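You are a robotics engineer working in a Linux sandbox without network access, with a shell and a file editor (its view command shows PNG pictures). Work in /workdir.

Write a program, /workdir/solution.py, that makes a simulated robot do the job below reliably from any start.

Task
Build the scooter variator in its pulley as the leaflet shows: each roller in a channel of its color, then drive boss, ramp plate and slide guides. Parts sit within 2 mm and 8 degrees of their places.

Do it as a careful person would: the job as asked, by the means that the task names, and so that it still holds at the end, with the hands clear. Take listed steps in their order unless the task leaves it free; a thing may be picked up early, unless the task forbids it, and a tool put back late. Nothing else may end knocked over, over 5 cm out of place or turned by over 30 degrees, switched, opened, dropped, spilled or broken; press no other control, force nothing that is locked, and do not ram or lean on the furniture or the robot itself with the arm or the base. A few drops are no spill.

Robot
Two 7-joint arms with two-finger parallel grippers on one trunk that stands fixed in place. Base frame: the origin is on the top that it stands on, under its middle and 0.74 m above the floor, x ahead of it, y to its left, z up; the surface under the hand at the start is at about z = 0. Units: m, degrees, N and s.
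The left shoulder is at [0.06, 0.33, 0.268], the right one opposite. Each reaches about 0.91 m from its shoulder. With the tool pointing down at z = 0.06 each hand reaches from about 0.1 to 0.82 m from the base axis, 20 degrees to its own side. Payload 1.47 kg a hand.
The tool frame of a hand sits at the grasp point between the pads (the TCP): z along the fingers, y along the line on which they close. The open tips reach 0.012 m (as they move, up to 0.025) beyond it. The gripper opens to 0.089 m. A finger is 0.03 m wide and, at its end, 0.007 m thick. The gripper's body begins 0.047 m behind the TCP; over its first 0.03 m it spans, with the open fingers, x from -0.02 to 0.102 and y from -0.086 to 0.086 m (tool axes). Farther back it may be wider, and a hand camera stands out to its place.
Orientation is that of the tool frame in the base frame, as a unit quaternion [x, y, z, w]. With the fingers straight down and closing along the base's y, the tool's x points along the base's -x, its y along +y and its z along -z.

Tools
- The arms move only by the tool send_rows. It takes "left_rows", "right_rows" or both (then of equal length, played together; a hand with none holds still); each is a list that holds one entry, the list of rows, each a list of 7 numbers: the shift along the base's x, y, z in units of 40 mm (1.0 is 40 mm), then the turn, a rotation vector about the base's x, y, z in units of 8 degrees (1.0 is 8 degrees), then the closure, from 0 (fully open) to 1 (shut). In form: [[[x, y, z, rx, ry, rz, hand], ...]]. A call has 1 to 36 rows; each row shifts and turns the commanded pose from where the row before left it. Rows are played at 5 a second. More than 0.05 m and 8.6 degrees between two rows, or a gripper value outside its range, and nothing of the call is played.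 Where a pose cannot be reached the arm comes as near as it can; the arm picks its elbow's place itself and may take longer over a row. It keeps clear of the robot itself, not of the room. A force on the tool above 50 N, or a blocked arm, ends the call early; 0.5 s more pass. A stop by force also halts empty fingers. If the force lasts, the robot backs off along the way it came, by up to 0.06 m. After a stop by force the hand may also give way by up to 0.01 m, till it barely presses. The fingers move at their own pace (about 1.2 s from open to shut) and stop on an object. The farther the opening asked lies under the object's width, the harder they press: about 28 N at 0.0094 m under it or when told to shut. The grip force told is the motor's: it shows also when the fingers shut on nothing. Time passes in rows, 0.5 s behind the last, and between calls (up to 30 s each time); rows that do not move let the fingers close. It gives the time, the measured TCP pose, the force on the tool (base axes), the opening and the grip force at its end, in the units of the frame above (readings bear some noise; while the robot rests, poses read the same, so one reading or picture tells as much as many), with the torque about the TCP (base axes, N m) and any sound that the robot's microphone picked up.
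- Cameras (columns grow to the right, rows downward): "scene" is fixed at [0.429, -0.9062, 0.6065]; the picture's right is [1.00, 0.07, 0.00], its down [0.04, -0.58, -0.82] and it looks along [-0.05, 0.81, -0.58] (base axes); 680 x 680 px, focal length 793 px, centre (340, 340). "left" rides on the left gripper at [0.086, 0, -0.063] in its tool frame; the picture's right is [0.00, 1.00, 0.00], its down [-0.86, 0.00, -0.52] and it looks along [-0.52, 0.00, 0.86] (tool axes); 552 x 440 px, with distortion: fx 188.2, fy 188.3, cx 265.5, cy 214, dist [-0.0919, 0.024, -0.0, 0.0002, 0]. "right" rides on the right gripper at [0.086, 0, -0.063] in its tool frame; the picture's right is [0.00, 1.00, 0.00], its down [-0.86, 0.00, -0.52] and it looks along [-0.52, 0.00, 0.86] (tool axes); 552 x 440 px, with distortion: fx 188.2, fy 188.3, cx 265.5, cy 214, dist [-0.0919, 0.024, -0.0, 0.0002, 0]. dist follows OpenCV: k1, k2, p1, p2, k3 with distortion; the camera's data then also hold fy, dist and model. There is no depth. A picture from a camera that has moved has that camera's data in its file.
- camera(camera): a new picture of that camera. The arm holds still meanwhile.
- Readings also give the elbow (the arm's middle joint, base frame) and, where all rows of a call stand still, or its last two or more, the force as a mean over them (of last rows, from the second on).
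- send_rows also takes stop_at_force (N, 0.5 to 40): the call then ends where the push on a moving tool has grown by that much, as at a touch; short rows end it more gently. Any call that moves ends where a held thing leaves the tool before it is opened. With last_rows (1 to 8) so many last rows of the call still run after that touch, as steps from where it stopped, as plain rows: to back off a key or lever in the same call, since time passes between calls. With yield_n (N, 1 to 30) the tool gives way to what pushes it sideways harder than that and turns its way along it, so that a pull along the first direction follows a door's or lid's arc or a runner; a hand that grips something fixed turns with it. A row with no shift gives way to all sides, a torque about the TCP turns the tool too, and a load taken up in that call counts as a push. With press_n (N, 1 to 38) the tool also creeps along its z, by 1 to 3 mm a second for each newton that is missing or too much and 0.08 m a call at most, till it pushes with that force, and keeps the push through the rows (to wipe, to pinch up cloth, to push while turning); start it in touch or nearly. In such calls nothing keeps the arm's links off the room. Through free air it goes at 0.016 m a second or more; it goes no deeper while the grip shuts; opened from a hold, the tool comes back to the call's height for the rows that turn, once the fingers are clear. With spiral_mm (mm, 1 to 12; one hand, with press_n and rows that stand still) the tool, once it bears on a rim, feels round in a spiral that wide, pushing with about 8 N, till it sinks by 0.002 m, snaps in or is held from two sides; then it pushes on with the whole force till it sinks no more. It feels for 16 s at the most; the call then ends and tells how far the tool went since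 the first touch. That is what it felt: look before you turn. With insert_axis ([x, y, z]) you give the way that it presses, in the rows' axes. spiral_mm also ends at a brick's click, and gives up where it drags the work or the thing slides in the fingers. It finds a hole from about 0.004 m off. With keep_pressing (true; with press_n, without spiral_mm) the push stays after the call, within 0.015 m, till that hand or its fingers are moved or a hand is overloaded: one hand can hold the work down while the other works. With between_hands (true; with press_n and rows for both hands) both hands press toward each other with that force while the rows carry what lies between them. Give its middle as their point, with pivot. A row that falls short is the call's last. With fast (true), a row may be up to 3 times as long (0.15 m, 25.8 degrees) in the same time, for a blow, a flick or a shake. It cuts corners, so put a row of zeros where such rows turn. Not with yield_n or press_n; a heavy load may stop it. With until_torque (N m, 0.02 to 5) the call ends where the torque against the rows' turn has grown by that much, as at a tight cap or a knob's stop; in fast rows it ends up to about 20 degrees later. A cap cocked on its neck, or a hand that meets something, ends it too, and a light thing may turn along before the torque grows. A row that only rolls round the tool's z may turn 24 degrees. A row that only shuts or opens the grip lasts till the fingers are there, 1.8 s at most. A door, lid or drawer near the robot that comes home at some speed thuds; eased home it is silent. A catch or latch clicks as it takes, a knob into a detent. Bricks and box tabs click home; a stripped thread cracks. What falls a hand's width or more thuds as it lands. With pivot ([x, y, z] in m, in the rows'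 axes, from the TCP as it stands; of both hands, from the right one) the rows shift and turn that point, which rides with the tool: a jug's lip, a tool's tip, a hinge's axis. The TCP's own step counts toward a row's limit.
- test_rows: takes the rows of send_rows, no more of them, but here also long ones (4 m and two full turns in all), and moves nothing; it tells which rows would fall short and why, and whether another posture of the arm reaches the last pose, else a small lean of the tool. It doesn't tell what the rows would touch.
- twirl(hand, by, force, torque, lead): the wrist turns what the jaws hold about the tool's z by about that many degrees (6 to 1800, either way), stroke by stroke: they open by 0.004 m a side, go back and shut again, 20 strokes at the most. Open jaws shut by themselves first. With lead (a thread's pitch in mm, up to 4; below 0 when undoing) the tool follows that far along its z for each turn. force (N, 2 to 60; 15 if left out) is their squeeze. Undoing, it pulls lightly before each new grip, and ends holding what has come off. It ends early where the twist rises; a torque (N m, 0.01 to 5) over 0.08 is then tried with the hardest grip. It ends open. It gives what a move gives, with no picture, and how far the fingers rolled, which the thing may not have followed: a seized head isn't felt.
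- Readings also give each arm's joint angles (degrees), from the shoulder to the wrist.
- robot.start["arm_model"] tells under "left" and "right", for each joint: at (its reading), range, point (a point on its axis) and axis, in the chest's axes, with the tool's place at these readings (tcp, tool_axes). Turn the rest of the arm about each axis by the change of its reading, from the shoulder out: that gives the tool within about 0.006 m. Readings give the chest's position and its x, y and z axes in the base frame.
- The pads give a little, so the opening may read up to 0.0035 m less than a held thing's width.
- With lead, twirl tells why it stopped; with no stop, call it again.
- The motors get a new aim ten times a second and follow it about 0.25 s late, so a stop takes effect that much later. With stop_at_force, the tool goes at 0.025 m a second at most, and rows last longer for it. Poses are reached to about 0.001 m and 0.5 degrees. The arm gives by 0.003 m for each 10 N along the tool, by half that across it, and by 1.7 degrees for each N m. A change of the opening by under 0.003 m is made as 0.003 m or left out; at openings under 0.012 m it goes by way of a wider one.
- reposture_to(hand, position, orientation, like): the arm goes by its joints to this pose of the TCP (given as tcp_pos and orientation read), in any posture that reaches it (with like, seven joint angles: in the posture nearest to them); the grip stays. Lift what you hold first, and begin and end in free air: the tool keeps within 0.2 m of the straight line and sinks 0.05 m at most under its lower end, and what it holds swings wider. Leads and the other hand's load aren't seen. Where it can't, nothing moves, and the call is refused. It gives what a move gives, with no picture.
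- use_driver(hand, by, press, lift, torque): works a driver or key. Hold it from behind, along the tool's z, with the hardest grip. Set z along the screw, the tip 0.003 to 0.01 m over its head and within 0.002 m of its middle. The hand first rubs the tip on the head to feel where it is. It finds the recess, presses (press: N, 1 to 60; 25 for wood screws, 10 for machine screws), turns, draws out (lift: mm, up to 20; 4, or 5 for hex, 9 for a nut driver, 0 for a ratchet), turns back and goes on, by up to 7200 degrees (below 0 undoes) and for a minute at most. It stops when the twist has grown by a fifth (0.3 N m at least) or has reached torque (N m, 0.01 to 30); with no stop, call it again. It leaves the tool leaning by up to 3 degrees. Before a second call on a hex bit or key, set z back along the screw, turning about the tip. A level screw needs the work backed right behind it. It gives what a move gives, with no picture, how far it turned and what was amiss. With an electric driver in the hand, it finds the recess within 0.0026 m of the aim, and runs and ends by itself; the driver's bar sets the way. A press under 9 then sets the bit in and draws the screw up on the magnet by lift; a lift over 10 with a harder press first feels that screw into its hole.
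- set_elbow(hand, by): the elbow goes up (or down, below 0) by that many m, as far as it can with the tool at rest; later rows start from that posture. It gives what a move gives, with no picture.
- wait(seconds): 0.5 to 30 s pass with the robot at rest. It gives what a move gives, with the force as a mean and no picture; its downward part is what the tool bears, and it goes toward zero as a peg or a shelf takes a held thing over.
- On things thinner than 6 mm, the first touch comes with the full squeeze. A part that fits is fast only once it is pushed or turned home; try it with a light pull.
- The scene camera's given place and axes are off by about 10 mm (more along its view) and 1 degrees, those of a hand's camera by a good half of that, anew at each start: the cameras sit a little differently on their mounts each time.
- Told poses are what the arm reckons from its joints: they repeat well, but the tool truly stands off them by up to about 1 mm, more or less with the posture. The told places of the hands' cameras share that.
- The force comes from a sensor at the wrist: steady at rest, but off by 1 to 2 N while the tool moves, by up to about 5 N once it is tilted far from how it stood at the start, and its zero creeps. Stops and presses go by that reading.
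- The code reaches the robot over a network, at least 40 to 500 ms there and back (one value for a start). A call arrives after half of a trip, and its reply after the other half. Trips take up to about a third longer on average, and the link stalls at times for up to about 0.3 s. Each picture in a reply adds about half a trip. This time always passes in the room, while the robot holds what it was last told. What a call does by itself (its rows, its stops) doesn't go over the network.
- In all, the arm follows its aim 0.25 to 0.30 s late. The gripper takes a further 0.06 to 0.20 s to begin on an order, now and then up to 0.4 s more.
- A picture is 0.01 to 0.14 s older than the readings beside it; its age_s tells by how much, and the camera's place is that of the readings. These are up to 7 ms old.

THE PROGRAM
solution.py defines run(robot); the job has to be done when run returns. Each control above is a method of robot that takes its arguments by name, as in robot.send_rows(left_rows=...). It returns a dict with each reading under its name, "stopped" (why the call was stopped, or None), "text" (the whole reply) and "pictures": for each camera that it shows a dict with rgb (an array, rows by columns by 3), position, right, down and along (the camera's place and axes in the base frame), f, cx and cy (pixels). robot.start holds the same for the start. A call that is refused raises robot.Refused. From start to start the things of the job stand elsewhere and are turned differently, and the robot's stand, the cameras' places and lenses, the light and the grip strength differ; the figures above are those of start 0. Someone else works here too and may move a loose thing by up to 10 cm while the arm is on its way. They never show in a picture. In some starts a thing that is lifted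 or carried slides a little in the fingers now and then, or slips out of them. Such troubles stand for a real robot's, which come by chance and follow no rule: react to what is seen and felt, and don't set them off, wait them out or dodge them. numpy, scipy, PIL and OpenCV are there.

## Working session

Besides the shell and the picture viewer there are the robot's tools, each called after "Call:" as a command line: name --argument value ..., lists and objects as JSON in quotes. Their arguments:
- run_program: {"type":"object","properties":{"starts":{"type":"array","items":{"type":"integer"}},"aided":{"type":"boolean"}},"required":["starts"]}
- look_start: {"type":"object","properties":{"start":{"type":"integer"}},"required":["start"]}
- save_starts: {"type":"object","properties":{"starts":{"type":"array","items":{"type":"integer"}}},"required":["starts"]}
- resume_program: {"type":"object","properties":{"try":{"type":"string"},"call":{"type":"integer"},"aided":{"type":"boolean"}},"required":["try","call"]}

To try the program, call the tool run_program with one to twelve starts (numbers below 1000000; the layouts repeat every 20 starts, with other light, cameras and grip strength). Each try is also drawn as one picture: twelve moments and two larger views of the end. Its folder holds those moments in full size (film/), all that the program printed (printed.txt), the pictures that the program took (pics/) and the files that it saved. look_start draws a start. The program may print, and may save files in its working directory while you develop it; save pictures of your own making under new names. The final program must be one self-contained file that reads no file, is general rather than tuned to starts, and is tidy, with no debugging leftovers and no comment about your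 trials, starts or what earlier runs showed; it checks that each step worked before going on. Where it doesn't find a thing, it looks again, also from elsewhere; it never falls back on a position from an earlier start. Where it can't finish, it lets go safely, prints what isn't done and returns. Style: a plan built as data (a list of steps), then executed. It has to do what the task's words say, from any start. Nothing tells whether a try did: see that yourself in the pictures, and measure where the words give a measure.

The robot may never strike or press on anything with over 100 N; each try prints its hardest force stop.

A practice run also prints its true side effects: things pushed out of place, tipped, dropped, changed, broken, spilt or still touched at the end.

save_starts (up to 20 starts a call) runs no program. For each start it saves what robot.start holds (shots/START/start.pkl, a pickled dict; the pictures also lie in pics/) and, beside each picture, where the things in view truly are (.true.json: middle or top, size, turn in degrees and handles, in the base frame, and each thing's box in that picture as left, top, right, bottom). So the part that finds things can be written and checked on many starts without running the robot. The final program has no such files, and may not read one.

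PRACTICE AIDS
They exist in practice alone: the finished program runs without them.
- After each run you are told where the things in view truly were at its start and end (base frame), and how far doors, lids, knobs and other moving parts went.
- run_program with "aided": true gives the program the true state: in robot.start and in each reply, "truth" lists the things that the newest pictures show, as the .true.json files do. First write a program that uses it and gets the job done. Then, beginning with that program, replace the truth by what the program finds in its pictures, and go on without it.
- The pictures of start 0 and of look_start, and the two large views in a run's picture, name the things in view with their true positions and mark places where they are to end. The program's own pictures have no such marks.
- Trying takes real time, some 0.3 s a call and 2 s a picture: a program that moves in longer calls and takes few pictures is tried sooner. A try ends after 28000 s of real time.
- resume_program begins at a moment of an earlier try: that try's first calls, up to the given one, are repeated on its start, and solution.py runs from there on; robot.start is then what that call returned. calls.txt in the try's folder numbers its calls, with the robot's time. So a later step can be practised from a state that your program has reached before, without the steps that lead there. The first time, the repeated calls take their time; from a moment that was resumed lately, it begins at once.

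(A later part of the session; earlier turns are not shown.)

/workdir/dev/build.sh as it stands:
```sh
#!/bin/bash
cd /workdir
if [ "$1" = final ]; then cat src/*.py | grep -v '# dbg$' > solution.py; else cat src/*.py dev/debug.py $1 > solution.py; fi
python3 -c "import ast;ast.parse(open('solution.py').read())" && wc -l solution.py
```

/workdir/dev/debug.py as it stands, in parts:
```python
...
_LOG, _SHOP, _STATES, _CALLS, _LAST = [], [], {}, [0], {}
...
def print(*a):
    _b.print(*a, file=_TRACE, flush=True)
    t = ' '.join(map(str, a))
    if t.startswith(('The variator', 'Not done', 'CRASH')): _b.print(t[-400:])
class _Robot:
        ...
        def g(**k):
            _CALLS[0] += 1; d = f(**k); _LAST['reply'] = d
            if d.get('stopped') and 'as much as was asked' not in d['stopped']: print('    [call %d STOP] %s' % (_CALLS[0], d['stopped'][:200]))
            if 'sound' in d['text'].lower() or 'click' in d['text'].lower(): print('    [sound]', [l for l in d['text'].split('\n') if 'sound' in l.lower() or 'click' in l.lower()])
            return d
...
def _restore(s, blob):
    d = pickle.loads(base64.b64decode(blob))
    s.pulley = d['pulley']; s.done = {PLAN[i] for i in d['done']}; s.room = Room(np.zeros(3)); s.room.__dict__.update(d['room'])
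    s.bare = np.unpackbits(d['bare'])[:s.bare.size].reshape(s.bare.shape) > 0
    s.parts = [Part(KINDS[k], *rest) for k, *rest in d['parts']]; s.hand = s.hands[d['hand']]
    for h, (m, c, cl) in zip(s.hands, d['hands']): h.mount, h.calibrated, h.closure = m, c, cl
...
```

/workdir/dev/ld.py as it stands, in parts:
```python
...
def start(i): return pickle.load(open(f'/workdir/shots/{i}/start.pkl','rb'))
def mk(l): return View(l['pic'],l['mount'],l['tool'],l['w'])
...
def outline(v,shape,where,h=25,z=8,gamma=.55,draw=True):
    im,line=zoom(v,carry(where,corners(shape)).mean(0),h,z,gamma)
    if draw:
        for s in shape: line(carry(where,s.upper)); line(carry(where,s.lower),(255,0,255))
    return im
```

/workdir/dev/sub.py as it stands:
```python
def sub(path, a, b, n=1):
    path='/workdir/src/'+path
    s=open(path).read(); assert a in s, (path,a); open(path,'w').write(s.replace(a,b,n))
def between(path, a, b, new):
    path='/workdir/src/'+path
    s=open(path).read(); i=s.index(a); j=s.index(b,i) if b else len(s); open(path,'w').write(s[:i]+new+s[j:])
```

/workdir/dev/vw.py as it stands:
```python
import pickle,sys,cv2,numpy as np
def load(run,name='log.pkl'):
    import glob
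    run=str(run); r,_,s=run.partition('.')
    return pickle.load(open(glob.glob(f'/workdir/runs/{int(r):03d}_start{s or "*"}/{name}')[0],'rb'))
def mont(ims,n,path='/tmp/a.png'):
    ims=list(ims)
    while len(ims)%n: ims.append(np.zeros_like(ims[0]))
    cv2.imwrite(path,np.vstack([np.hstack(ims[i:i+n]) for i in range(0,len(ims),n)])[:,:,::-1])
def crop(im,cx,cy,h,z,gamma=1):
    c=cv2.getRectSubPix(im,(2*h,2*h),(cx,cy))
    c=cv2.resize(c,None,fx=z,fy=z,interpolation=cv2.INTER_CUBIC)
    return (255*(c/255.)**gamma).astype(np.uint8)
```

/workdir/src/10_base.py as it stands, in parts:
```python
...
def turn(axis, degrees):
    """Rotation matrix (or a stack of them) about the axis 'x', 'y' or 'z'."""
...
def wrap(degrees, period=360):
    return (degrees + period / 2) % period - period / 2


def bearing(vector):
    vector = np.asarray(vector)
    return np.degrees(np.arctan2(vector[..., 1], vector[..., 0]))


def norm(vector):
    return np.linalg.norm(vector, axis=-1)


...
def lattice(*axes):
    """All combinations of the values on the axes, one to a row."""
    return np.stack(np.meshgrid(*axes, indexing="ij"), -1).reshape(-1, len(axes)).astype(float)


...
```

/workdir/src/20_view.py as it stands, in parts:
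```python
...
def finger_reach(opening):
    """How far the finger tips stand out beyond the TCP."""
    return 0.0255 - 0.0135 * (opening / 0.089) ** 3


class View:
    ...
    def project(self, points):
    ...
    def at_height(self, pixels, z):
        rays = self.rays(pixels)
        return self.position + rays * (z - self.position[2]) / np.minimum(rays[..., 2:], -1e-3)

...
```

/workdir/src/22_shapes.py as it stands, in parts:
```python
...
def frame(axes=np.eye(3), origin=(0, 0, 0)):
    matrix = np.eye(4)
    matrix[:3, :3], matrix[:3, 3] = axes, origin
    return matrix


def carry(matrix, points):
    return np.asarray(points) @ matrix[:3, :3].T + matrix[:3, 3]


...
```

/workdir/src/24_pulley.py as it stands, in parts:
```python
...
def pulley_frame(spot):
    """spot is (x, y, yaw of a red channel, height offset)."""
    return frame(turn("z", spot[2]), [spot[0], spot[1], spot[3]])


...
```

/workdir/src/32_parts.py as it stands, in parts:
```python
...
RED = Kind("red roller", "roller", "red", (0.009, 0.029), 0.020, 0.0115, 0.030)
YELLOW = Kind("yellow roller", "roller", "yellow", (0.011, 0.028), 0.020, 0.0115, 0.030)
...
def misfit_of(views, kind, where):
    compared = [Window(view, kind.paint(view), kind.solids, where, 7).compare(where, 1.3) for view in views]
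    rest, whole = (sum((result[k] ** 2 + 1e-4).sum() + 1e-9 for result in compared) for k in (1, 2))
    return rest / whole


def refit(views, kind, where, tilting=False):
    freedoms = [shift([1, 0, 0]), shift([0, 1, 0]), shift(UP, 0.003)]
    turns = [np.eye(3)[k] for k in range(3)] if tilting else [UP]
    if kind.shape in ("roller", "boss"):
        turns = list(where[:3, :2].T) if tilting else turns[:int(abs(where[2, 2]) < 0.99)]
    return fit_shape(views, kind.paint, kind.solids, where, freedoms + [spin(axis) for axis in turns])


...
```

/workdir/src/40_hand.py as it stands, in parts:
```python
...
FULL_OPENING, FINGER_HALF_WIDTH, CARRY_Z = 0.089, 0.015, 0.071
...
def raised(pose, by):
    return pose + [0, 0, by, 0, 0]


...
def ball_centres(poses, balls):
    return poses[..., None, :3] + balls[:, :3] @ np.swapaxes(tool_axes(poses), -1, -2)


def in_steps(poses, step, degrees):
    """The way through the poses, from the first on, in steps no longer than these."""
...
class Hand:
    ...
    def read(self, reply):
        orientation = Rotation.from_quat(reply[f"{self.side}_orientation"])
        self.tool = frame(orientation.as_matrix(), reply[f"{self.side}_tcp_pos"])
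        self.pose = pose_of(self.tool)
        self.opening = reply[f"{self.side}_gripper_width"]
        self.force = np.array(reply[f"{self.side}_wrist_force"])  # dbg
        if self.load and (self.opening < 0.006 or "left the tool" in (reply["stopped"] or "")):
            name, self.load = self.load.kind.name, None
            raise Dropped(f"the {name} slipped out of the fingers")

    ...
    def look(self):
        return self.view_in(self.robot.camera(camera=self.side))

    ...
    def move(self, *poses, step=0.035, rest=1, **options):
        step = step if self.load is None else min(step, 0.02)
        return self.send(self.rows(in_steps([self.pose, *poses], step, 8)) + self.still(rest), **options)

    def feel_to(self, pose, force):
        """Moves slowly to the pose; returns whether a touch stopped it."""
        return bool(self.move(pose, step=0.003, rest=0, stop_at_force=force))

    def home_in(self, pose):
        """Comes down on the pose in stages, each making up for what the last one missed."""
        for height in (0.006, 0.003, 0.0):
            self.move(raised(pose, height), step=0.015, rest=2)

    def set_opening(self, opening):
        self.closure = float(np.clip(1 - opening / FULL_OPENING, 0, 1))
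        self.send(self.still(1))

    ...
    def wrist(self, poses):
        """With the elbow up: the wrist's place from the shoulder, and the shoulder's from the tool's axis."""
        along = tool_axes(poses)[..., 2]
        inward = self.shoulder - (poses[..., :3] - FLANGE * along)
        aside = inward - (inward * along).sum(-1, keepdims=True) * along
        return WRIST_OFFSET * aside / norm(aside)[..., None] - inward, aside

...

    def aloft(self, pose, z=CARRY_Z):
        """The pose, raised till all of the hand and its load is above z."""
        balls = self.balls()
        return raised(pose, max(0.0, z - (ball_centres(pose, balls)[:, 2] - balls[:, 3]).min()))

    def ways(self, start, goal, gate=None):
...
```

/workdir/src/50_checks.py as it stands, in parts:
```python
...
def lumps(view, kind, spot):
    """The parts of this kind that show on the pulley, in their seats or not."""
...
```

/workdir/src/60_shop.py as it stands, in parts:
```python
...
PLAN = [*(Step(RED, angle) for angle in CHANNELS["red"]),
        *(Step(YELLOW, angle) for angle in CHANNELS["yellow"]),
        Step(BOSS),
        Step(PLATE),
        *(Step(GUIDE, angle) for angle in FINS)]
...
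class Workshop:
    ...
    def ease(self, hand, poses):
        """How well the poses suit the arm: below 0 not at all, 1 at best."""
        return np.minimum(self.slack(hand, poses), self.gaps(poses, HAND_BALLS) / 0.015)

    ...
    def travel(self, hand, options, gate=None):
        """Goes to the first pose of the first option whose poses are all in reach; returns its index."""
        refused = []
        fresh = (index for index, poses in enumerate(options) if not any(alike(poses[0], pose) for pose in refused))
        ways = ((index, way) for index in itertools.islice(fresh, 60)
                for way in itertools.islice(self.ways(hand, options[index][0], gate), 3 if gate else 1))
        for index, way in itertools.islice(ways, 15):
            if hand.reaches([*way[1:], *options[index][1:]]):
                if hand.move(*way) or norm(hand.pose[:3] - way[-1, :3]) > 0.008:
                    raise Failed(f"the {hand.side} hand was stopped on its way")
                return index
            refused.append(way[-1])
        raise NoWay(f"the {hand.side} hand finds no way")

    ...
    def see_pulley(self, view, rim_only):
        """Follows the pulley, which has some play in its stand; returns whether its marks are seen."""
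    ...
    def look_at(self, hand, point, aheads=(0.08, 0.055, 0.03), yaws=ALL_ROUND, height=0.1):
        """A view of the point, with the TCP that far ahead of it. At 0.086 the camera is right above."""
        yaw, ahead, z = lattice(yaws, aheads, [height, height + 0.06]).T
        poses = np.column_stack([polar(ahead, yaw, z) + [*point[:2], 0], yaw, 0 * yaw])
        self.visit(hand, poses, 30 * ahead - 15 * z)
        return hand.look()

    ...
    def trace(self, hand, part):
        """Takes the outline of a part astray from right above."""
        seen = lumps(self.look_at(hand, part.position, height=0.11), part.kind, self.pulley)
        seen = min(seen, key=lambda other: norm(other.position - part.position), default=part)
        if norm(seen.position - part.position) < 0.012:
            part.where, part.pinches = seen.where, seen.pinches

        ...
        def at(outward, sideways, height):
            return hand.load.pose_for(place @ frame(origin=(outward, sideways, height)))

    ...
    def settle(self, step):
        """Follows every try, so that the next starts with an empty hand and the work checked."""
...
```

Call:
run_program --starts '[0]' --aided true

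```text
start 0: the program ran to its end; ended at 341 s after 190 calls; force stops 0; side effects: none; picture: runs/033_start0/film.png
truly, at the start (base frame, m): red roller middle [0.218, 0.021, 0.02], turned -48.0 degrees; yellow roller middle [0.253, -0.018, 0.02], turned -48.0 degrees; red roller middle [0.288, -0.056, 0.02], turned -48.0 degrees; yellow roller middle [0.258, 0.057, 0.02], turned -48.0 degrees; red roller middle [0.293, 0.019, 0.02], turned -48.0 degrees; yellow roller middle [0.328, -0.02, 0.02], turned -48.0 degrees; drive boss middle [0.48, -0.143, 0.025], turned 144.0 degrees; ramp plate middle [0.562, -0.293, 0.01], turned -159.0 degrees; slide guide middle [0.22, -0.14, 0.008], turned 153.0 degrees; slide guide middle [0.261, -0.301, 0.008], turned 139.0 degrees; slide guide middle [0.463, -0.434, 0.008], turned -175.0 degrees; leaflet middle [0.622, -0.009, 0.133], turned -44.0 degrees; variator pulley middle [0.357, -0.209, 0.035], turned -45.0 degrees; roller rest middle [0.273, 0.0, 0.007], turned -48.0 degrees
truly, at the end (base frame, m): red roller middle [0.218, 0.021, 0.02], turned -48.0 degrees; yellow roller middle [0.253, -0.018, 0.02], turned -48.0 degrees; red roller middle [0.288, -0.056, 0.02], turned -48.0 degrees; yellow roller middle [0.258, 0.057, 0.02], turned -48.0 degrees; red roller middle [0.293, 0.019, 0.02], turned -48.0 degrees; yellow roller middle [0.328, -0.02, 0.02], turned -48.0 degrees; drive boss middle [0.48, -0.143, 0.025], turned 144.0 degrees; ramp plate middle [0.562, -0.293, 0.01], turned -159.0 degrees; slide guide middle [0.22, -0.14, 0.008], turned 153.0 degrees; slide guide middle [0.261, -0.301, 0.008], turned 139.0 degrees; slide guide middle [0.463, -0.434, 0.008], turned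 -175.0 degrees; leaflet middle [0.622, -0.009, 0.133], turned -44.0 degrees; variator pulley middle [0.357, -0.209, 0.035], turned -45.0 degrees; roller rest middle [0.273, 0.0, 0.007], turned -48.0 degrees
```

```bash
cd /workdir; cat runs/033_start0/trace.txt | cut -c1-260 | head -90
```

```text
  first look [  0.624  -0.005 -44.4  ] 2.84 [ 0.358 -0.204  0.   ] 3.72
repost right [-35. -28.  27. 129.  13.  77.  94.] -> [ -9. -25.   6. 129.   3.  76. 104.] dt 1.4 [-0.2  0.3  0.   0.2 -0. ] time: 10.5
left_tcp_pos: [0.4457, 0.2263, 0.3596]
left_orientation: [0.865, -0.502, 0.001, 0.002]
left_wrist_force: [-0.1, 0.0, -0.5]
left_ft_torque: 
repost right [  2. -32.  17. 136.   9.  75.  74.] -> [ 17. -30.   5. 137.   2.  74.  80.] dt 1.2 [0.1 0.1 0.1 0.1 0. ] time: 32.9
left_tcp_pos: [0.4457, 0.2264, 0.3597]
left_orientation: [0.865, -0.502, 0.001, 0.002]
left_wrist_force: [-0.2, 0.1, -0.5]
left_ft_torque: 
repost right [ 77. -54. -41. 138. -32.  88.  -4.] -> [ 45. -40. -21. 140. -14.  78. -24.] dt 1.5 [ 0.1  0.1 -0.5  0.   0. ] 
repost right [  60.  -31.  -58.  122.  -27.   78. -107.] -> [   3.  -14.  -12.  123.   -3.   71. -128.] dt 2.1 [ 0.   0.4 -0.5  0.2  0.1] 
repost right [-19. -18. -27. 120.  -8.  76. -92.] -> [-45. -16.  -4. 120.  -1.  76. -98.] dt 1.5 [-0.4  0.2  0.1  0.3 -0.1] 
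repost right [-66. -17. -23. 115.  -7.  82. -59.] -> [-85. -16.  -8. 115.  -2.  81. -63.] dt 1.3 [-0.1  0.  -0.1 -0.   0.1] 
repost right [-99. -16. -18. 111.  -5.  84. -40.] -> [-112.  -15.   -7.  111.   -2.   84.  -43.] dt 1.2 [-0.1  0.2  0.2  0.   0. ] 
repost left [  42.   30.   27.   70.  -14.   82. -112.] -> [  61.   28.   -0.   70.    0.   81. -119.] dt 1.4 [-0.1  0.1 -0.1  0.   0.1] 
repost left [ 73.  30. -17.  70.   9.  82.  -4.] -> [59. 29.  3. 70. -2. 82.  1.] dt 1.3 [ 0.2  0.2  0.1 -0.   0. ] 
up left [35. 27. 16. 73. -7. 81. 28.] -> [36. 27. 16. 73. -7. 81. 29.] dt 1.0 [0.  0.1 0.1 0.1 0. ] 
up left [ 34.  30.  28.  71. -14.  82. -36.] -> [ 34.  30.  28.  71. -14.  82. -36.] dt 1.0 [ 0.   0.1 -0.2  0.2  0. ] 
up left [  33.   34.   41.   70.  -22.   84. -101.] -> [  40.   31.   30.   70.  -15.   83. -104.] dt 1.2 [0.1 0.1 0.1 0.1 0. ] 
up left [  40.   31.   32.   70.  -16.   83. -110.] -> [  56.   28.    7.   70.   -3.   81. -117.] dt 1.4 [ 0.   0.   0.2 -0.  -0. ] 
up left [ 74.  30. -19.  70.   9.  82.  63.] -> [ 74.  30. -19.  70.   9.  82.  63.] dt 1.0 [-0.1 -0.1  0.  -0.  -0.1] 
up left [ 80.  31. -29.  70.  15.  83. 113.] -> [ 66.  29.  -7.  70.   3.  82. 119.] dt 1.4 [ 0.1 -0.4 -0.4 -0.2  0.1] 
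up left [ 44.   1.  15. 108.  -0.  72.   2.] -> [ 44.   1.  15. 108.  -0.  72.   2.] dt 1.1 [ 0.3 -0.1  0.2 -0.1 -0. ] 
up left [ 50.  -7.  26. 115.   3.  71.  75.] -> [ 50.  -7.  26. 115.   3.  71.  75.] dt 1.1 [ 0.  -0.1  0.1 -0.1 -0.1] 
up left [ 39.  11.  15.  95.  -3.  74. 120.] -> [ 39.  11.  15.  96.  -3.  74. 120.] dt 1.1 [-0.5 -0.1  0.2 -0.2  0.1] 
up left [  9. -71. -16. 124. -19. 126. 121.] -> [-44. -61.  -7. 126.  -7. 115.  79.] dt 1.7 [ 0.   0.1 -0.1  0.   0.2] 
up left [-49. -46. -26. 109. -20. 113.  75.] -> [-87. -38.  -9. 110.  -6. 107.  54.] dt 1.6 [ 0.7  0.2  0.  -0.1 -0. ] 
up right [ -66.  -22.   26.  122.   10.   78. -108.] -> [ -66.  -22.   26.  122.   10.   78. -108.] dt 1.0 [ 0.1 -1.3 -0.1 -0.1  0.1] time: 183.7
left_tcp_pos: [-0.0059, 0.5711, 0.4584]
left_orientation: [0.258, 0.966, 0.0, -0.003]
left_wrist_force: [-0.2, 0.0, 0.5]
left_ft_torque: [
up right [ -37.  -28.   39.  126.   17.   77. -142.] -> [   5.  -20.    4.  126.    1.   74. -128.] dt 1.6 [ 0.3 -0.8  0.2 -0.1  0.1] time: 188.3
left_tcp_pos: [-0.0059, 0.5711, 0.4584]
left_orientation: [0.258, 0.966, 0.0, -0.003]
left_wrist_force: [-0.2, -0.1, 0.5]
left_ft_torque: 
up right [  8. -25.  21. 131.   9.  73. -85.] -> [  8. -25.  21. 131.   9.  73. -85.] dt 1.2 [-0.1  0.3  0.2  0.2 -0. ] time: 194.8
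left_tcp_pos: [-0.0059, 0.5711, 0.4584]
left_orientation: [0.258, 0.966, 0.0, -0.003]
left_wrist_force: [-0.2, 0.1, 0.5]
left_ft_torque: [
up right [ -7. -31.  29. 133.  15.  75. -20.] -> [  2. -29.  22. 133.  11.  74. -17.] dt 1.2 [ 0.5  0.   0.3  0.2 -0. ] time: 198.8
left_tcp_pos: [-0.0059, 0.5711, 0.4584]
left_orientation: [0.258, 0.966, 0.0, -0.003]
left_wrist_force: [-0.2, 0.1, 0.5]
left_ft_torque: [
up right [-14. -35.  30. 135.  17.  76.  46.] -> [ -7. -33.  25. 135.  13.  75.  49.] dt 1.1 [ 0.1  0.1  0.   0.1 -0. ] time: 202.6
left_tcp_pos: [-0.0059, 0.5711, 0.4584]
left_orientation: [0.258, 0.966, 0.0, -0.003]
left_wrist_force: [-0.1, 0.1, 0.6]
left_ft_torque: [
up right [-12. -35.  28. 136.  15.  76.  68.] -> [ -1. -32.  20. 136.  10.  75.  72.] dt 1.2 [-0.1  0.1 -0.1  0.   0. ] time: 205.6
left_tcp_pos: [-0.0059, 0.5711, 0.4584]
left_orientation: [0.258, 0.966, 0.0, -0.003]
left_wrist_force: [-0.2, -0.1, 0.5]
left_ft_torque: 
up right [ 60. -45. -32. 140. -22.  81. -15.] -> [ 29. -37.  -9. 141.  -6.  77. -32.] dt 1.5 [-0.3  0.3  0.3 -0.2 -0. ] time: 228.9
left_tcp_pos: [-0.0059, 0.5711, 0.4584]
left_orientation: [0.258, 0.966, 0.001, -0.003]
left_wrist_force: [-0.1, 0.0, 0.5]
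left_ft_torque:
up right [  38.  -19.  -42.  122.  -13.   73. -119.] -> [  24.  -16.  -31.  123.   -9.   72. -123.] dt 1.2 [ 0.   0.2 -0.2  0.  -0.1] time: 232.9
left_tcp_pos: [-0.0059, 0.571, 0.4584]
left_orientation: [0.258, 0.966, 0.001, -0.003]
left_wrist_force: [0.0, -0.1, 0.5]
left_ft_torque: 
up right [  24.  -16.  -31.  123.   -9.   72. -123.] -> [  24.  -16.  -31.  123.   -9.   72. -123.] dt 1.1 [0. 0. 0. 0. 0.] 
up right [  5. -31.  16. 136.   8.  74.  55.] -> [  5. -31.  16. 136.   8.  74.  55.] dt 1.1 [0.1 0.1 0.3 0.3 0.1] 
up right [  0. -32.  18. 136.  10.  75.  73.] -> [  0. -32.  18. 136.  10.  75.  73.] dt 1.1 [ 0.   0.  -0.1  0.   0. ] 
up right [ 61. -46. -32. 140. -22.  82. -14.] -> [ 34. -38. -13. 141.  -8.  77. -29.] dt 1.5 [-0.1  0.5  0.2 -0.  -0.1] 
up right [  44.  -22.  -47.  122.  -17.   74. -116.] -> [  35.  -19.  -40.  123.  -13.   72. -119.] dt 1.2 [-0.1  0.3 -0.4 -0.1 -0. ] 
up right [  35.  -19.  -40.  123.  -13.   72. -119.] -> [  13.  -15.  -21.  123.   -6.   71. -125.] dt 1.4 [ 0.   0.2 -0.2  0.   0. ] 
up right [-10. -20. -34. 120. -11.  77. -90.] -> [-41. -16.  -8. 120.  -2.  76. -98.] dt 1.4 [ 0.   0.3 -0.2  0.2 -0.1] 
up right [-65. -18. -24. 115.  -7.  81. -59.] -> [-65. -18. -24. 115.  -7.  81. -59.] dt 1.0 [ 0.4  0.1 -0.2  0.1 -0.1] 
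up right [-78. -19. -34. 111. -11.  85. -35.] -> [-78. -19. -34. 111. -11.  85. -35.] dt 1.0 [ 0.1 -0.1  0.1  0.   0. ] 
up left [  15.    2.   16.  102.   -1.   76. -118.] -> [  15.    2.   16.  103.   -1.   76. -118.] dt 1.0 [-0.1  0.3  0.   0.1 -0. ] 
up left [  19.   26.   20.   75.   -9.   80. -141.] -> [  19.   26.   20.   75.   -9.   80. -141.] dt 1.0 [-0.1 -0.1 -0.1  0.   0. ] 
up left [ 43.   1.  15. 108.  -0.  72.   2.] -> [ 43.   1.  15. 108.  -0.  72.   1.] dt 1.0 [ 0.4  0.2 -0.1  0.   0. ] 
up left [ 50.  -7.  26. 116.   3.  71.  74.] -> [ 50.  -7.  26. 115.   3.  71.  74.] dt 1.0 [0.1 0.  0.  0.  0. ] 
[calls 190]
```

```bash
cd /workdir; python3 - <<'E'
exec(open('/workdir/dev/ld.py').read())
M=start(0)['arm_model']['right']
def fk(q):
    T=np.eye(4)
    for a,p,q0,qq in zip(M['axis'],M['point'],M['at'],q):
        R=Rotation.from_rotvec(np.array(a)*(qq-q0),degrees=True).as_matrix(); T=T@frame(R,np.array(p)-R@p)
    return carry(T,M['tcp'])
for a,b in [([-35,-28,27,129,13,77,94],[-9,-25,6,129,3,76,104]),([77,-54,-41,138,-32,88,-4],[45,-40,-21,140,-14,78,-24]),([60,-31,-58,122,-27,78,-107],[3,-14,-12,123,-3,71,-128]),([42,30,27,70,-14,82,-112],[61,28,0,70,0,81,-119])]:
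    a,b=np.array(a,float),np.array(b,float); print(((fk((a+b)/2)-(fk(a)+fk(b))/2)*1000).round(1), ((fk(a)-fk(b))*1000).round(1))
E
python3 - <<'E'
exec(open('/workdir/dev/sub.py').read())
sub('40_hand.py','''        self.opening = reply[f"{self.side}_gripper_width"]
''','''        self.opening, self.joints = reply[f"{self.side}_gripper_width"], reply[f"{self.side}_joint angles"]
''')
sub('40_hand.py','''    def feel_to(self''','''    def follow(self, way):
        """Goes along a way through free air, in legs if the hand is empty; returns whether it arrived."""
        poses = in_steps([self.pose, *way], 0.035, 8)
        for leg in [way] if self.load else np.array_split(poses, np.ceil(len(poses) / 10)):
            if self.move(*leg):
                return False
            if abs(self.joints[2]) > 15 and not self.load:
                self.raise_elbow()
        return norm(self.pose[:3] - way[-1, :3]) < 0.008

    def raise_elbow(self):
        """Brings the elbow, which strays aside as the arm moves, back over the line to the wrist."""
        posture = np.multiply(self.joints, [1, 1, 0, 1, 0, 1, 1]) + self.joints[2] * np.eye(7)[0]
        orientation = Rotation.from_matrix(self.tool[:3, :3]).as_quat()
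        with suppress(self.robot.Refused):
            self.read(self.robot.reposture_to(hand=self.side, position=self.pose[:3].tolist(),
                                              orientation=orientation.tolist(), like=posture.tolist()))

    def feel_to(self''')
sub('60_shop.py','if hand.move(*way) or norm(hand.pose[:3] - way[-1, :3]) > 0.008:','if not hand.follow(way):')
E
```

```text
[-1.1  0.4  3.7] [ 1.2  0.3 -4.2]
[-4.  -2.2  9. ] [ 0.4 -0.5 -0.7]
[-6.5 -1.2 28.2] [-4.5 -4.5 -0.8]
[-1.  -0.3 -5.8] [ 9.2 -5.8  0.1]
```

```bash
cd /workdir; python3 - <<'E'
exec(open('/workdir/dev/sub.py').read())
sub('40_hand.py','if abs(self.joints[2]) > 15 and not self.load:','if abs(self.joints[2]) > 15 and not self.load and self.headroom(self.pose) > CARRY_Z + 0.012:')
sub('40_hand.py','''        balls = self.balls()
        return raised(pose, max(0.0, z - (ball_centres(pose, balls)[:, 2] - balls[:, 3]).min()))
''','''        return raised(pose, max(0.0, z - self.lowest(pose)))
''')
sub('40_hand.py','''    def aloft(self''','''    def lowest(self, pose):
        balls = self.balls()
        return (ball_centres(pose, balls)[:, 2] - balls[:, 3]).min()

    def aloft(self''')
sub('40_hand.py','self.headroom(self.pose)','self.lowest(self.pose)')
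E
python3 - <<'E'
import glob,re
n=0;runs=0
for d in sorted(glob.glob('/workdir/runs/0[23]*_*/trace.txt')):
    L=open(d).read().split('\n')
    if len(L)<60: continue
    runs+=1
    for i,l in enumerate(L):
        if 'slipped out' in l:
            j=i+1
            while j<len(L) and (L[j].startswith(' ') or ':' in L[j]): j+=1
            print(d.split('/')[-2],l[:60],'|',[x.strip()[:60] for x in L[i-2:i]],'ASTRAY' if any('astray' in x for x in L[i:j]) else '')
print(runs)
E
```

```text
024_start0 yellow roller at 300 degrees: the yellow roller slipped out  | ['gripped 0.0151 [ 0.5 -0.1 -0.5] [-0.3  0.4  0.3]', '[call 182 STOP] stopped in row 14 (right hand): the held thi'] 
024_start0 ramp plate: the ramp plate slipped out of the fingers | ['gripped 0.032 [-0.2 -0.7 -0.8] [0.1 0.6 0.3]', '[call 333 STOP] stopped in row 15 (right hand): the held thi'] 
024_start11 slide guide at 150 degrees: the slide guide slipped out of t | ['gripped 0.0168 [-0.1  0.1  0.1] [0.6 0.2 0.1]', '[call 352 STOP] stopped in row 5 (left hand): the held thing'] 
024_start11 slide guide at 270 degrees: the slide guide slipped out of t | ['gripped 0.0168 [ 0.2 -0.1 -0. ] [0.1 0.1 0.5]', '[call 770 STOP] stopped in row 4 (left hand): the held thing'] 
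028_start11 red roller at 120 degrees: the red roller slipped out of the | ['gripped 0.0147 [-0.6 -0.1  0.1] [ 0.1  0.  -0.2]', '[call 65 STOP] stopped in row 9 (left hand): the held thing '] 
028_start13 red roller at 240 degrees: the red roller slipped out of the | ['gripped 0.0153 [0.1 0.2 0.3] [0.  0.2 0.3]', '[call 166 STOP] stopped in row 25 (right hand): the held thi'] 
028_start13 yellow roller at 180 degrees: the yellow roller slipped out  | ['gripped 0.0153 [ 0.6 -0.4  0.4] [0.2 0.1 0.2]', '[call 251 STOP] stopped in row 5 (right hand): the held thin'] 
028_start4 red roller at 120 degrees: the red roller slipped out of the | ['gripped 0.0176 [ 0.3 -0.1 -0.1] [ 0.1 -0.4 -0.6]', '[call 65 STOP] stopped in row 3 (left hand): the held thing '] 
028_start6 red roller at 120 degrees: the red roller slipped out of the | ['gripped 0.0154 [-0.1 -0.  -0. ] [-0.2  0.1  0.1]', '[call 66 STOP] stopped in row 31 (left hand): the held thing'] 
029_start11 yellow roller at 180 degrees: the yellow roller slipped out  | ['gripped 0.0147 [-0.4 -0.3 -0.1] [ 0.6 -0.3  0. ]', '[call 153 STOP] stopped in row 28 (left hand): the held thin'] 
029_start11 drive boss: the drive boss slipped out of the fingers | ['gripped 0.0201 [ 0.5 -0.6  0.3] [0.3 0.  0. ]', '[call 258 STOP] stopped in row 5 (left hand): the held thing'] 
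029_start14 red roller at 120 degrees: the red roller slipped out of the | ['gripped 0.0148 [ 0.5  0.5 -0. ] [-0.7 -0.3 -0.2]', '[call 65 STOP] stopped in row 32 (left hand): the held thing'] 
029_start6 slide guide at 150 degrees: the slide guide slipped out of t | ['gripped 0.0173 [-0.2  0.4  0.2] [-0.2 -0.2 -0.4]', '[call 355 STOP] stopped in row 15 (left hand): the held thin'] 
030_start9 red roller at 120 degrees: the red roller slipped out of the | ['gripped 0.0148 [-0.4  0.7  0.3] [-0.1  0.1  0.3]', '[call 92 STOP] stopped in row 18 (left hand): the held thing'] ASTRAY
30
```

```bash
cd /workdir; cat > dev/stray_fit.py <<'E'
exec(open('/workdir/dev/ld.py').read())
def perched(views, kind, centre):
    guesses=[]
    for tilt,heading in lattice([0,25,45,65,90],np.arange(0,360,20)):
        if (tilt==0 and heading) or (tilt==90 and heading>=180): continue
        for z in (0.037,0.042,0.048):
            where=frame(turn('z',heading)@turn('x',-tilt), views[0].at_height(views[0].project(centre),z))
            guesses.append((misfit_of(views,kind,where),where))
    guesses.sort(key=lambda g:g[0])
    return min((refit(views,kind,w,tilting=True) for _,w in guesses[:4]),key=lambda f:f.misfit)
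if __name__=='__main__':
  ims=[]
  for run in ('30.5','30.7','30.8','30.9'):
    L=load(run)
    c=[i for i,l in enumerate(L) if l['tag']=='trace']
    for i in c[:1]+c[-1:]:
        l=L[i]; v=mk(l); j=max(k for k in range(i) if L[k]['tag']=='review'); views=[v,mk(L[j]),mk(L[j-1])]
        for kind in (RED,YELLOW):
            for p in lumps(v,kind,l['pulley']):
                T=min([t for t in l['truth'] if t['name']==kind.name],key=lambda t:norm(t['centre']-p.position))
                if abs(T['tilt']-90)<2 and T['centre'][2]<0.037: continue
                t0=time.time(); f=perched(views[:2],kind,p.position)
                print(run,i,kind.name,((f.where[:3,3]-T['centre'])*1000).round(1),round(np.degrees(np.arccos(f.where[2,2]))),T['tilt'],round(f.misfit,2),round(time.time()-t0,1))
                ims+= [outline(w,kind.solids,f.where,h=25,z=6) for w in views[:2]]
  mont(ims,6)
E
python3 dev/stray_fit.py
```

```text
30.5 26 yellow roller [-1.6 -0.  -1. ] 59 46 0.32 1.7
30.5 73 yellow roller [-3.6  0.3 -7.9] 47 42 0.2 1.7
30.5 73 yellow roller [ 0.1 -0.6 -7.9] 40 138 0.22 1.9
30.7 23 red roller [ 0.3 -1.  -1. ] 84 97 0.03 1.6
30.7 104 red roller [-0.1  0.1 -1. ] 81 97 0.04 1.4
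30.8 29 red roller [-1.4 -1.4 -1.6] 78 83 0.23 1.7
30.8 29 red roller [-0.9  0.6 -1.6] 42 42 0.36 1.6
30.8 29 red roller [-1.4 -1.4 -1.6] 78 83 0.23 1.7
30.8 29 red roller [-0.9  0.6 -1.6] 42 42 0.36 1.5
30.9 42 red roller [ 0.1 -1.1  0.2] 33 37 0.26 1.7
```

View /tmp/a.png

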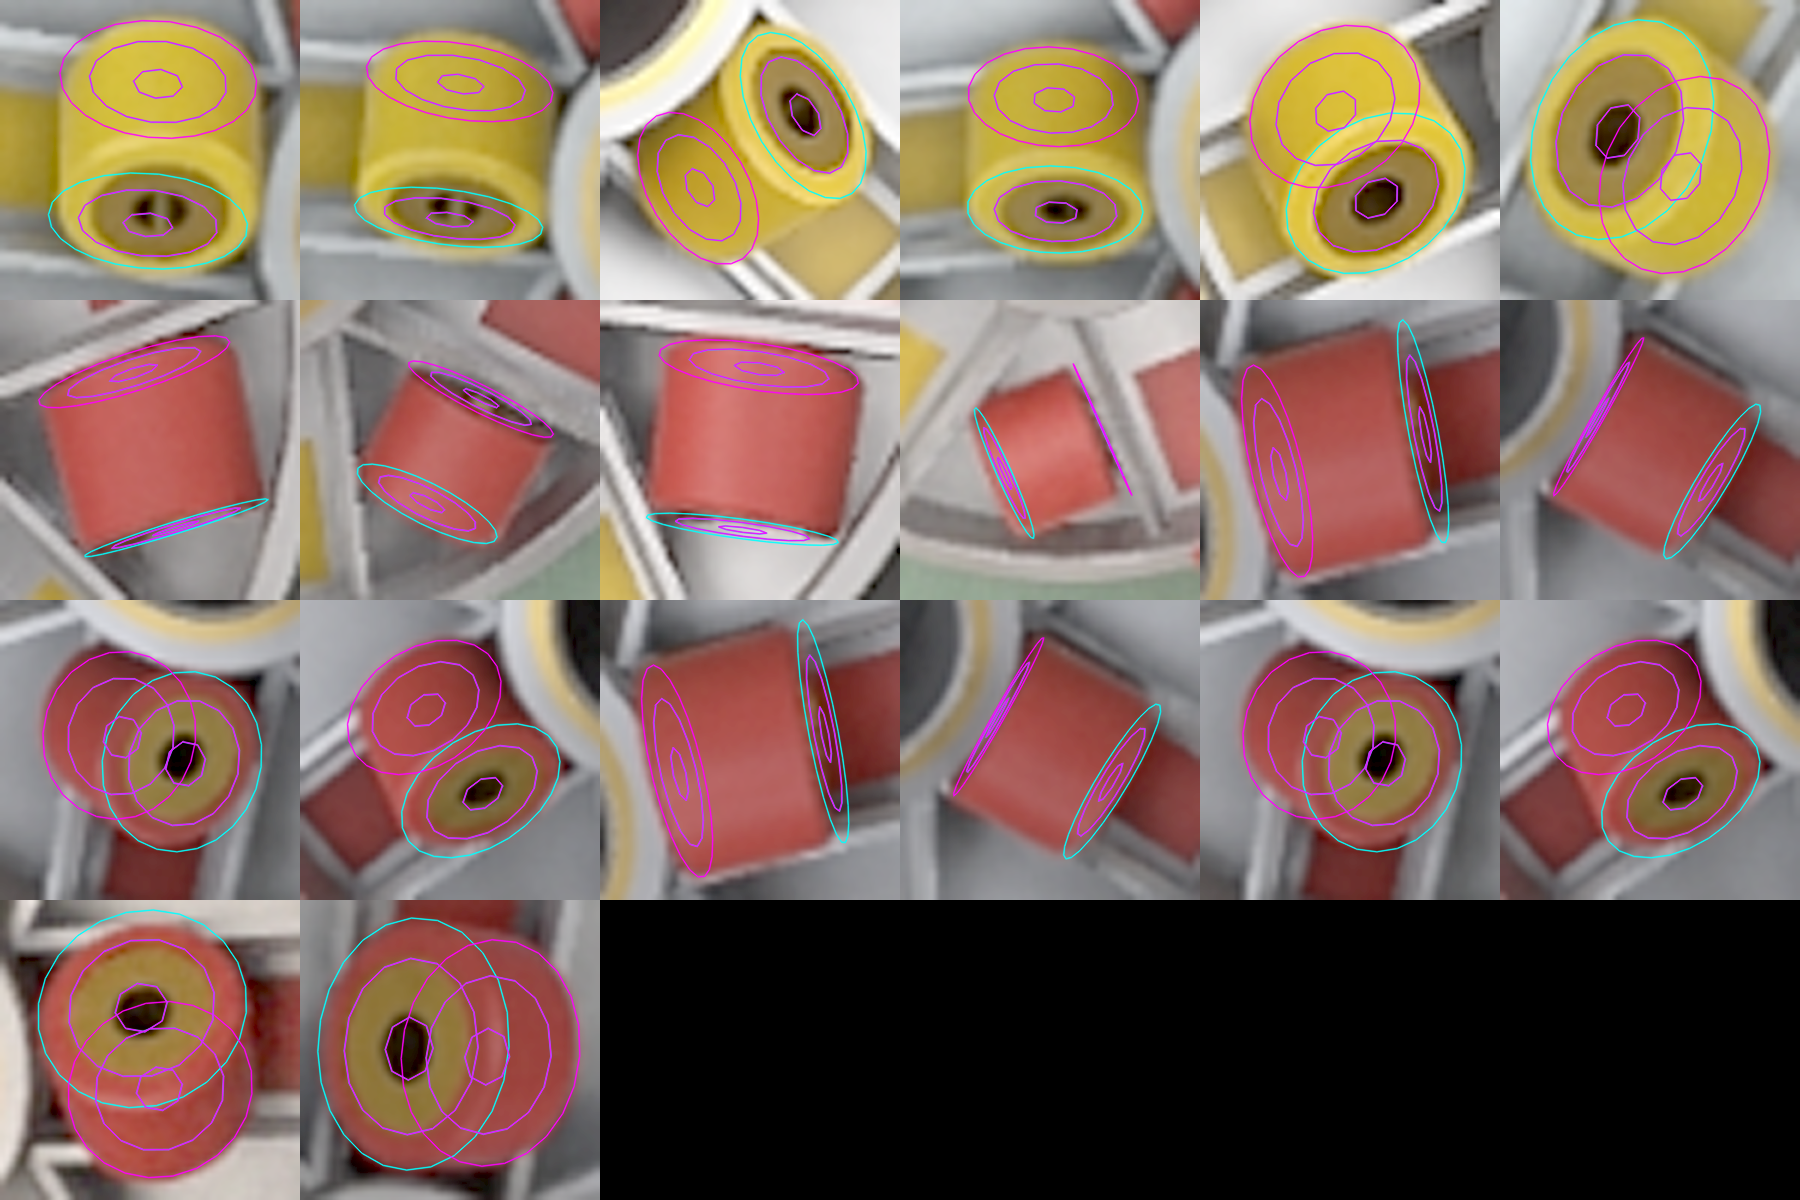

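```bash
cd /workdir; grep -n "state at\|TEST DROP\|slipped" runs/030_start5/trace.txt | head -12;  grep -n "state at\|TEST DROP\|slipped" runs/030_start9/trace.txt | head -8; cat > dev/res.sh <<'E'
#!/bin/bash
# res.sh RUN.START CALL [extra.py]
cd /workdir
python3 - "$@" <<'P' > /tmp/res.py
import sys,pickle,glob,base64
sys.path.insert(0,'/workdir/dev')
from vw import load
call=int(sys.argv[2])
d=load(sys.argv[1],'states.pkl')[call]
print('_BLOB=%r'%base64.b64encode(pickle.dumps(d)))
print('def _look_round(s):\n    _CALLS[0]=%d\n    _restore(s,_BLOB)\n    s.touched=True; s.settle(PLAN[0])\nWorkshop.look_round=_look_round'%call)
if len(sys.argv)>3: print(open(sys.argv[3]).read())
P
dev/build.sh /tmp/res.py
E
cat > /tmp/x.py <<'E'
def _stray(s):
    v=s.hand.look(); T=_LAST['reply']['truth']; inv=np.linalg.inv(pulley_frame(s.pulley)); out=[]
    for t in T:
        if 'roller' in t['name'] and 'rest' not in t['name']:
            p=carry(inv,t['centre'])
            if norm(p[:2])<0.06 and p[2]>0.038: print('   truth',t['name'],round(norm(p[:2])*1e3,1),round(float(bearing(p))),p[2].round(4),t['tilt']); out.append(p)
    return out
def _run(robot):
    s=Workshop(robot); _restore(s,_BLOB); h=s.hand
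    s.see_pulley(s.look_at(h,s.pulley,[0.055],height=0.11),False)
    p=_stray(s)[0]; ang=60*round(float(bearing(p))/60); S=pulley_frame(s.pulley)@frame(turn('z',ang)); q=p@turn('z',ang); sg=-np.sign(q[1])
    for up in (0.0,):
        c=carry(S,[q[0],sg*0.003,0.0455+finger_reach(0.028)])
        opts=[np.r_[c,s.pulley[2]+ang+k,0] for k in (90,-90)]
        opts.sort(key=lambda p:-s.ease(h,p))
        pose=opts[s.travel(h,[[h.aloft(o),o] for o in opts])]
        h.set_opening(0.028); h.home_in(raised(pose,0.012))
        print(h.feel_to(pose,3),((h.pose-pose)[:3]*1000).round(1),h.force)
        h.set_opening(0.0); print('closed',h.opening,((h.pose-pose)[:3]*1000).round(1),h.force)
        h.move(raised(h.pose,0.03),step=0.005); print('lifted',h.opening); _stray(s)
E

```

```text
3:    [state at call 0, cpu 1]
26:    [state at call 46, cpu 7]
43:    [state at call 75, cpu 12]
60:    [state at call 104, cpu 14]
71:    TEST DROP? yellow roller at 60 degrees [-3. -4.]
83:    [state at call 135, cpu 20]
99:    [state at call 158, cpu 27]
121:    [state at call 198, cpu 35]
134:    [state at call 221, cpu 42]
147:    [state at call 244, cpu 48]
170:    [state at call 276, cpu 55]
181:    TEST DROP? yellow roller at 300 degrees [ 1. 12.]
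3:    [state at call 0, cpu 1]
26:    [state at call 46, cpu 6]
37:    TEST DROP? red roller at 120 degrees [-4. -1.]
44:    [state at call 74, cpu 9]
56:red roller at 120 degrees: the red roller slipped out of the fingers
66:    [state at call 104, cpu 12]
90:    [state at call 145, cpu 15]
113:    [state at call 177, cpu 17]
```

```bash
cd /workdir; dev/res.sh 30.5 135 /tmp/x.py
```

```text
2000 solution.py
```

Call:
resume_program --try "030_start5" --call 135 --aided true

```text
start 5: the program ran to its end; ended at 261 s after 14 calls; force stops 0; side effects: none; picture: runs/034_start5/film.png
truly, at the start (base frame, m): red roller middle [0.141, -0.056, 0.02], turned -41.0 degrees; yellow roller middle [0.18, -0.091, 0.02], turned -41.0 degrees; red roller middle [0.219, -0.125, 0.02], turned -41.0 degrees; yellow roller middle [0.177, -0.016, 0.02], turned -41.0 degrees; red roller middle [0.216, -0.05, 0.02], turned -41.0 degrees; yellow roller middle [0.254, -0.085, 0.02], turned -41.0 degrees; drive boss middle [0.275, -0.273, 0.025], turned 54.0 degrees; ramp plate middle [0.416, -0.412, 0.01], turned 43.0 degrees; slide guide middle [0.496, -0.246, 0.008], turned -96.0 degrees; slide guide middle [0.247, -0.173, 0.008], turned -42.0 degrees; slide guide middle [0.473, -0.198, 0.008], turned -79.0 degrees; leaflet middle [0.539, -0.024, 0.133], turned -38.0 degrees; variator pulley middle [0.357, -0.209, 0.035], turned -45.0 degrees; roller rest middle [0.198, -0.071, 0.007], turned -41.0 degrees
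truly, at the end (base frame, m): red roller middle [0.381, -0.227, 0.036], turned -37.0 degrees; yellow roller middle [0.335, -0.19, 0.041], turned 13.0 degrees; red roller middle [0.361, -0.18, 0.036], turned -97.0 degrees; yellow roller middle [0.177, -0.016, 0.02], turned -41.0 degrees; red roller middle [0.331, -0.22, 0.036], turned -157.0 degrees; yellow roller middle [0.254, -0.085, 0.02], turned -41.0 degrees; drive boss middle [0.275, -0.273, 0.025], turned 54.0 degrees; ramp plate middle [0.416, -0.412, 0.01], turned 43.0 degrees; slide guide middle [0.496, -0.246, 0.008], turned -96.0 degrees; slide guide middle [0.247, -0.173, 0.008], turned -42.0 degrees; slide guide middle [0.473, -0.198, 0.008], turned -79.0 degrees; variator pulley middle [0.358, -0.209, 0.035], turned -37.0 degrees; roller rest middle [0.198, -0.071, 0.007], turned -41.0 degrees; leaflet middle [0.539, -0.024, 0.133], turned -38.0 degrees
```

```bash
cd /workdir; cat runs/034_start5/trace.txt | cut -c1-200; dev/res.sh 30.9 104 /tmp/x.py
```

```text
    [pic 0 _run]
    pulley [ 0.07 -0.21  0.01 -0.19] 126.0
    [pic 1 _stray]
   truth yellow roller 29.5 55 0.0414 46
True [0.3 0.  0.7] [-0.2 -0.2  1.3]
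closed 0.0189 [ 0.4 -0.2  1.1] [ 0.  -0.6  2. ]
    [call 13 STOP] stopped in row 4 (right hand): the held thing left the tool; the commanded pose is now the measured one
lifted 0.0
    [pic 2 _stray]
   truth yellow roller 28.9 56 0.0414 43
[calls 14]
2000 solution.py
```

Call:
resume_program --try "030_start9" --call 104 --aided true

```text
start 9: the program ran to its end; ended at 161 s after 16 calls; force stops 0; side effects: none; picture: runs/035_start9/film.png
truly, at the start (base frame, m): red roller middle [0.429, 0.445, 0.02], turned -126.0 degrees; yellow roller middle [0.398, 0.403, 0.02], turned -126.0 degrees; red roller middle [0.368, 0.361, 0.02], turned -126.0 degrees; yellow roller middle [0.472, 0.413, 0.02], turned -126.0 degrees; red roller middle [0.442, 0.371, 0.02], turned -126.0 degrees; yellow roller middle [0.411, 0.329, 0.02], turned -126.0 degrees; drive boss middle [0.56, 0.19, 0.025], turned -136.0 degrees; ramp plate middle [0.202, 0.057, 0.01], turned 17.0 degrees; slide guide middle [0.474, 0.138, 0.008], turned 32.0 degrees; slide guide middle [0.321, -0.002, 0.008], turned -58.0 degrees; leaflet middle [0.636, 0.021, 0.133], turned -146.0 degrees; roller rest middle [0.42, 0.386, 0.007], turned -126.0 degrees; variator pulley middle [0.357, 0.209, 0.035], turned -135.0 degrees
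truly, at the end (base frame, m): red roller middle [0.552, 0.236, 0.01], turned -141.0 degrees; yellow roller middle [0.398, 0.403, 0.02], turned -126.0 degrees; red roller middle [0.348, 0.237, 0.036], turned 108.0 degrees; yellow roller middle [0.472, 0.413, 0.02], turned -126.0 degrees; red roller middle [0.336, 0.188, 0.041], turned -103.0 degrees; yellow roller middle [0.411, 0.329, 0.02], turned -126.0 degrees; drive boss middle [0.56, 0.19, 0.025], turned -136.0 degrees; ramp plate middle [0.202, 0.057, 0.01], turned 17.0 degrees; slide guide middle [0.474, 0.138, 0.008], turned 32.0 degrees; slide guide middle [0.065, 0.119, 0.008], turned 97.0 degrees; slide guide middle [0.321, -0.002, 0.008], turned -58.0 degrees; variator pulley middle [0.357, 0.209, 0.035], turned -132.0 degrees; roller rest middle [0.42, 0.386, 0.007], turned -126.0 degrees; leaflet middle [0.636, 0.021, 0.133], turned -146.0 degrees; belt cleaner can middle [0.255, -0.467, 0.095], turned -121.0 degrees
```

```bash
cd /workdir; cat runs/035_start9/trace.txt | cut -c1-200
```

```text
    [pic 0 _run]
    pulley [ 0.3   0.13 -0.03  0.16] 135.0
    [pic 1 _stray]
   truth red roller 29.9 116 0.0413 43
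True [-0.4  0.3  0.7] [0.3 0.1 0.8]
closed 0.0187 [-0.2  0.3  1. ] [1.  0.3 1.3]
    [call 15 STOP] stopped in row 3 (left hand): the held thing left the tool; the commanded pose is now the measured one
lifted 0.0
    [pic 2 _stray]
   truth red roller 29.2 117 0.0413 41
[calls 16]
```

```bash
cd /workdir; python3 - <<'E'
s=open('/tmp/x.py').read()
i=s.index('    for up in')
s=s[:i]+'''    def at(y,z): return carry(S,[q[0]+0.003,sg*y,z+finger_reach(0.0)])
    yaws=[s.pulley[2]+ang+k for k in (0,180)]; yaws.sort(key=lambda y:-s.ease(h,np.r_[at(0,0.05),y,0]))
    P=lambda y,z: np.r_[at(y,z),yaws[0],0]
    s.travel(h,[[P(0.012,0.075)]]); h.set_opening(0.0); h.move(P(0.012,0.075))
    print(h.feel_to(P(0.012,0.0475),3),h.force)
    for y in np.arange(0.008,-0.003,-0.002):
        print(y,h.feel_to(P(y,0.0475),5),h.force); _stray(s)
    h.move(raised(h.pose,0.03),step=0.005); _stray(s)
'''
s=s.replace("p[2]>0.038","(p[2]>0.038 or abs(wrap(bearing(p),60))>8)")
open('/tmp/x.py','w').write(s)
E
dev/res.sh 30.5 135 /tmp/x.py
```

```text
1999 solution.py
```

Call:
resume_program --try "030_start5" --call 135 --aided true

```text
start 5: the program ran to its end; ended at 275 s after 25 calls; force stops 0; side effects: none; picture: runs/036_start5/film.png
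truly, at the start (base frame, m): red roller middle [0.141, -0.056, 0.02], turned -41.0 degrees; yellow roller middle [0.18, -0.091, 0.02], turned -41.0 degrees; red roller middle [0.219, -0.125, 0.02], turned -41.0 degrees; yellow roller middle [0.177, -0.016, 0.02], turned -41.0 degrees; red roller middle [0.216, -0.05, 0.02], turned -41.0 degrees; yellow roller middle [0.254, -0.085, 0.02], turned -41.0 degrees; drive boss middle [0.275, -0.273, 0.025], turned 54.0 degrees; ramp plate middle [0.416, -0.412, 0.01], turned 43.0 degrees; slide guide middle [0.496, -0.246, 0.008], turned -96.0 degrees; slide guide middle [0.247, -0.173, 0.008], turned -42.0 degrees; slide guide middle [0.473, -0.198, 0.008], turned -79.0 degrees; leaflet middle [0.539, -0.024, 0.133], turned -38.0 degrees; variator pulley middle [0.357, -0.209, 0.035], turned -45.0 degrees; roller rest middle [0.198, -0.071, 0.007], turned -41.0 degrees
truly, at the end (base frame, m): red roller middle [0.378, -0.228, 0.036], turned -45.0 degrees; yellow roller middle [0.337, -0.186, 0.041], turned 19.0 degrees; red roller middle [0.364, -0.18, 0.036], turned -105.0 degrees; yellow roller middle [0.177, -0.016, 0.02], turned -41.0 degrees; red roller middle [0.329, -0.215, 0.036], turned -164.0 degrees; yellow roller middle [0.254, -0.085, 0.02], turned -41.0 degrees; drive boss middle [0.275, -0.273, 0.025], turned 54.0 degrees; ramp plate middle [0.416, -0.412, 0.01], turned 43.0 degrees; slide guide middle [0.247, -0.173, 0.008], turned -42.0 degrees; slide guide middle [0.473, -0.198, 0.008], turned -79.0 degrees; variator pulley middle [0.357, -0.208, 0.035], turned -45.0 degrees; roller rest middle [0.198, -0.071, 0.007], turned -41.0 degrees; leaflet middle [0.539, -0.024, 0.133], turned -38.0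 degrees
```

```bash
cd /workdir; grep -v pic runs/036_start5/trace.txt | cut -c1-200
```

```text
    pulley [ 0.12 -0.06  0.02 -0.1 ] 127.0
   truth yellow roller 29.5 55 0.0413 46
False [-0.1 -0.1  0.7]
0.008 False [ 0.1 -0.2  0.4]
   truth yellow roller 29.5 55 0.0413 46
0.006 False [-0.8 -2.   2. ]
   truth yellow roller 29.5 55 0.0413 42
0.004 True [ 0.  -0.1  0.5]
   truth yellow roller 29.4 52 0.0413 45
0.002 True [-0.2 -0.4  0.8]
   truth yellow roller 29.4 52 0.0413 45
0.0 True [ 0.1 -0.3  0.6]
   truth yellow roller 30.2 48 0.0413 45
-0.002 True [-0.6 -0.6  3.4]
   truth yellow roller 30.2 48 0.0413 45
   truth red roller 28.6 110 0.0363 90
   truth yellow roller 30.2 48 0.0413 45
   truth red roller 28.6 110 0.0363 90
[calls 25]
```

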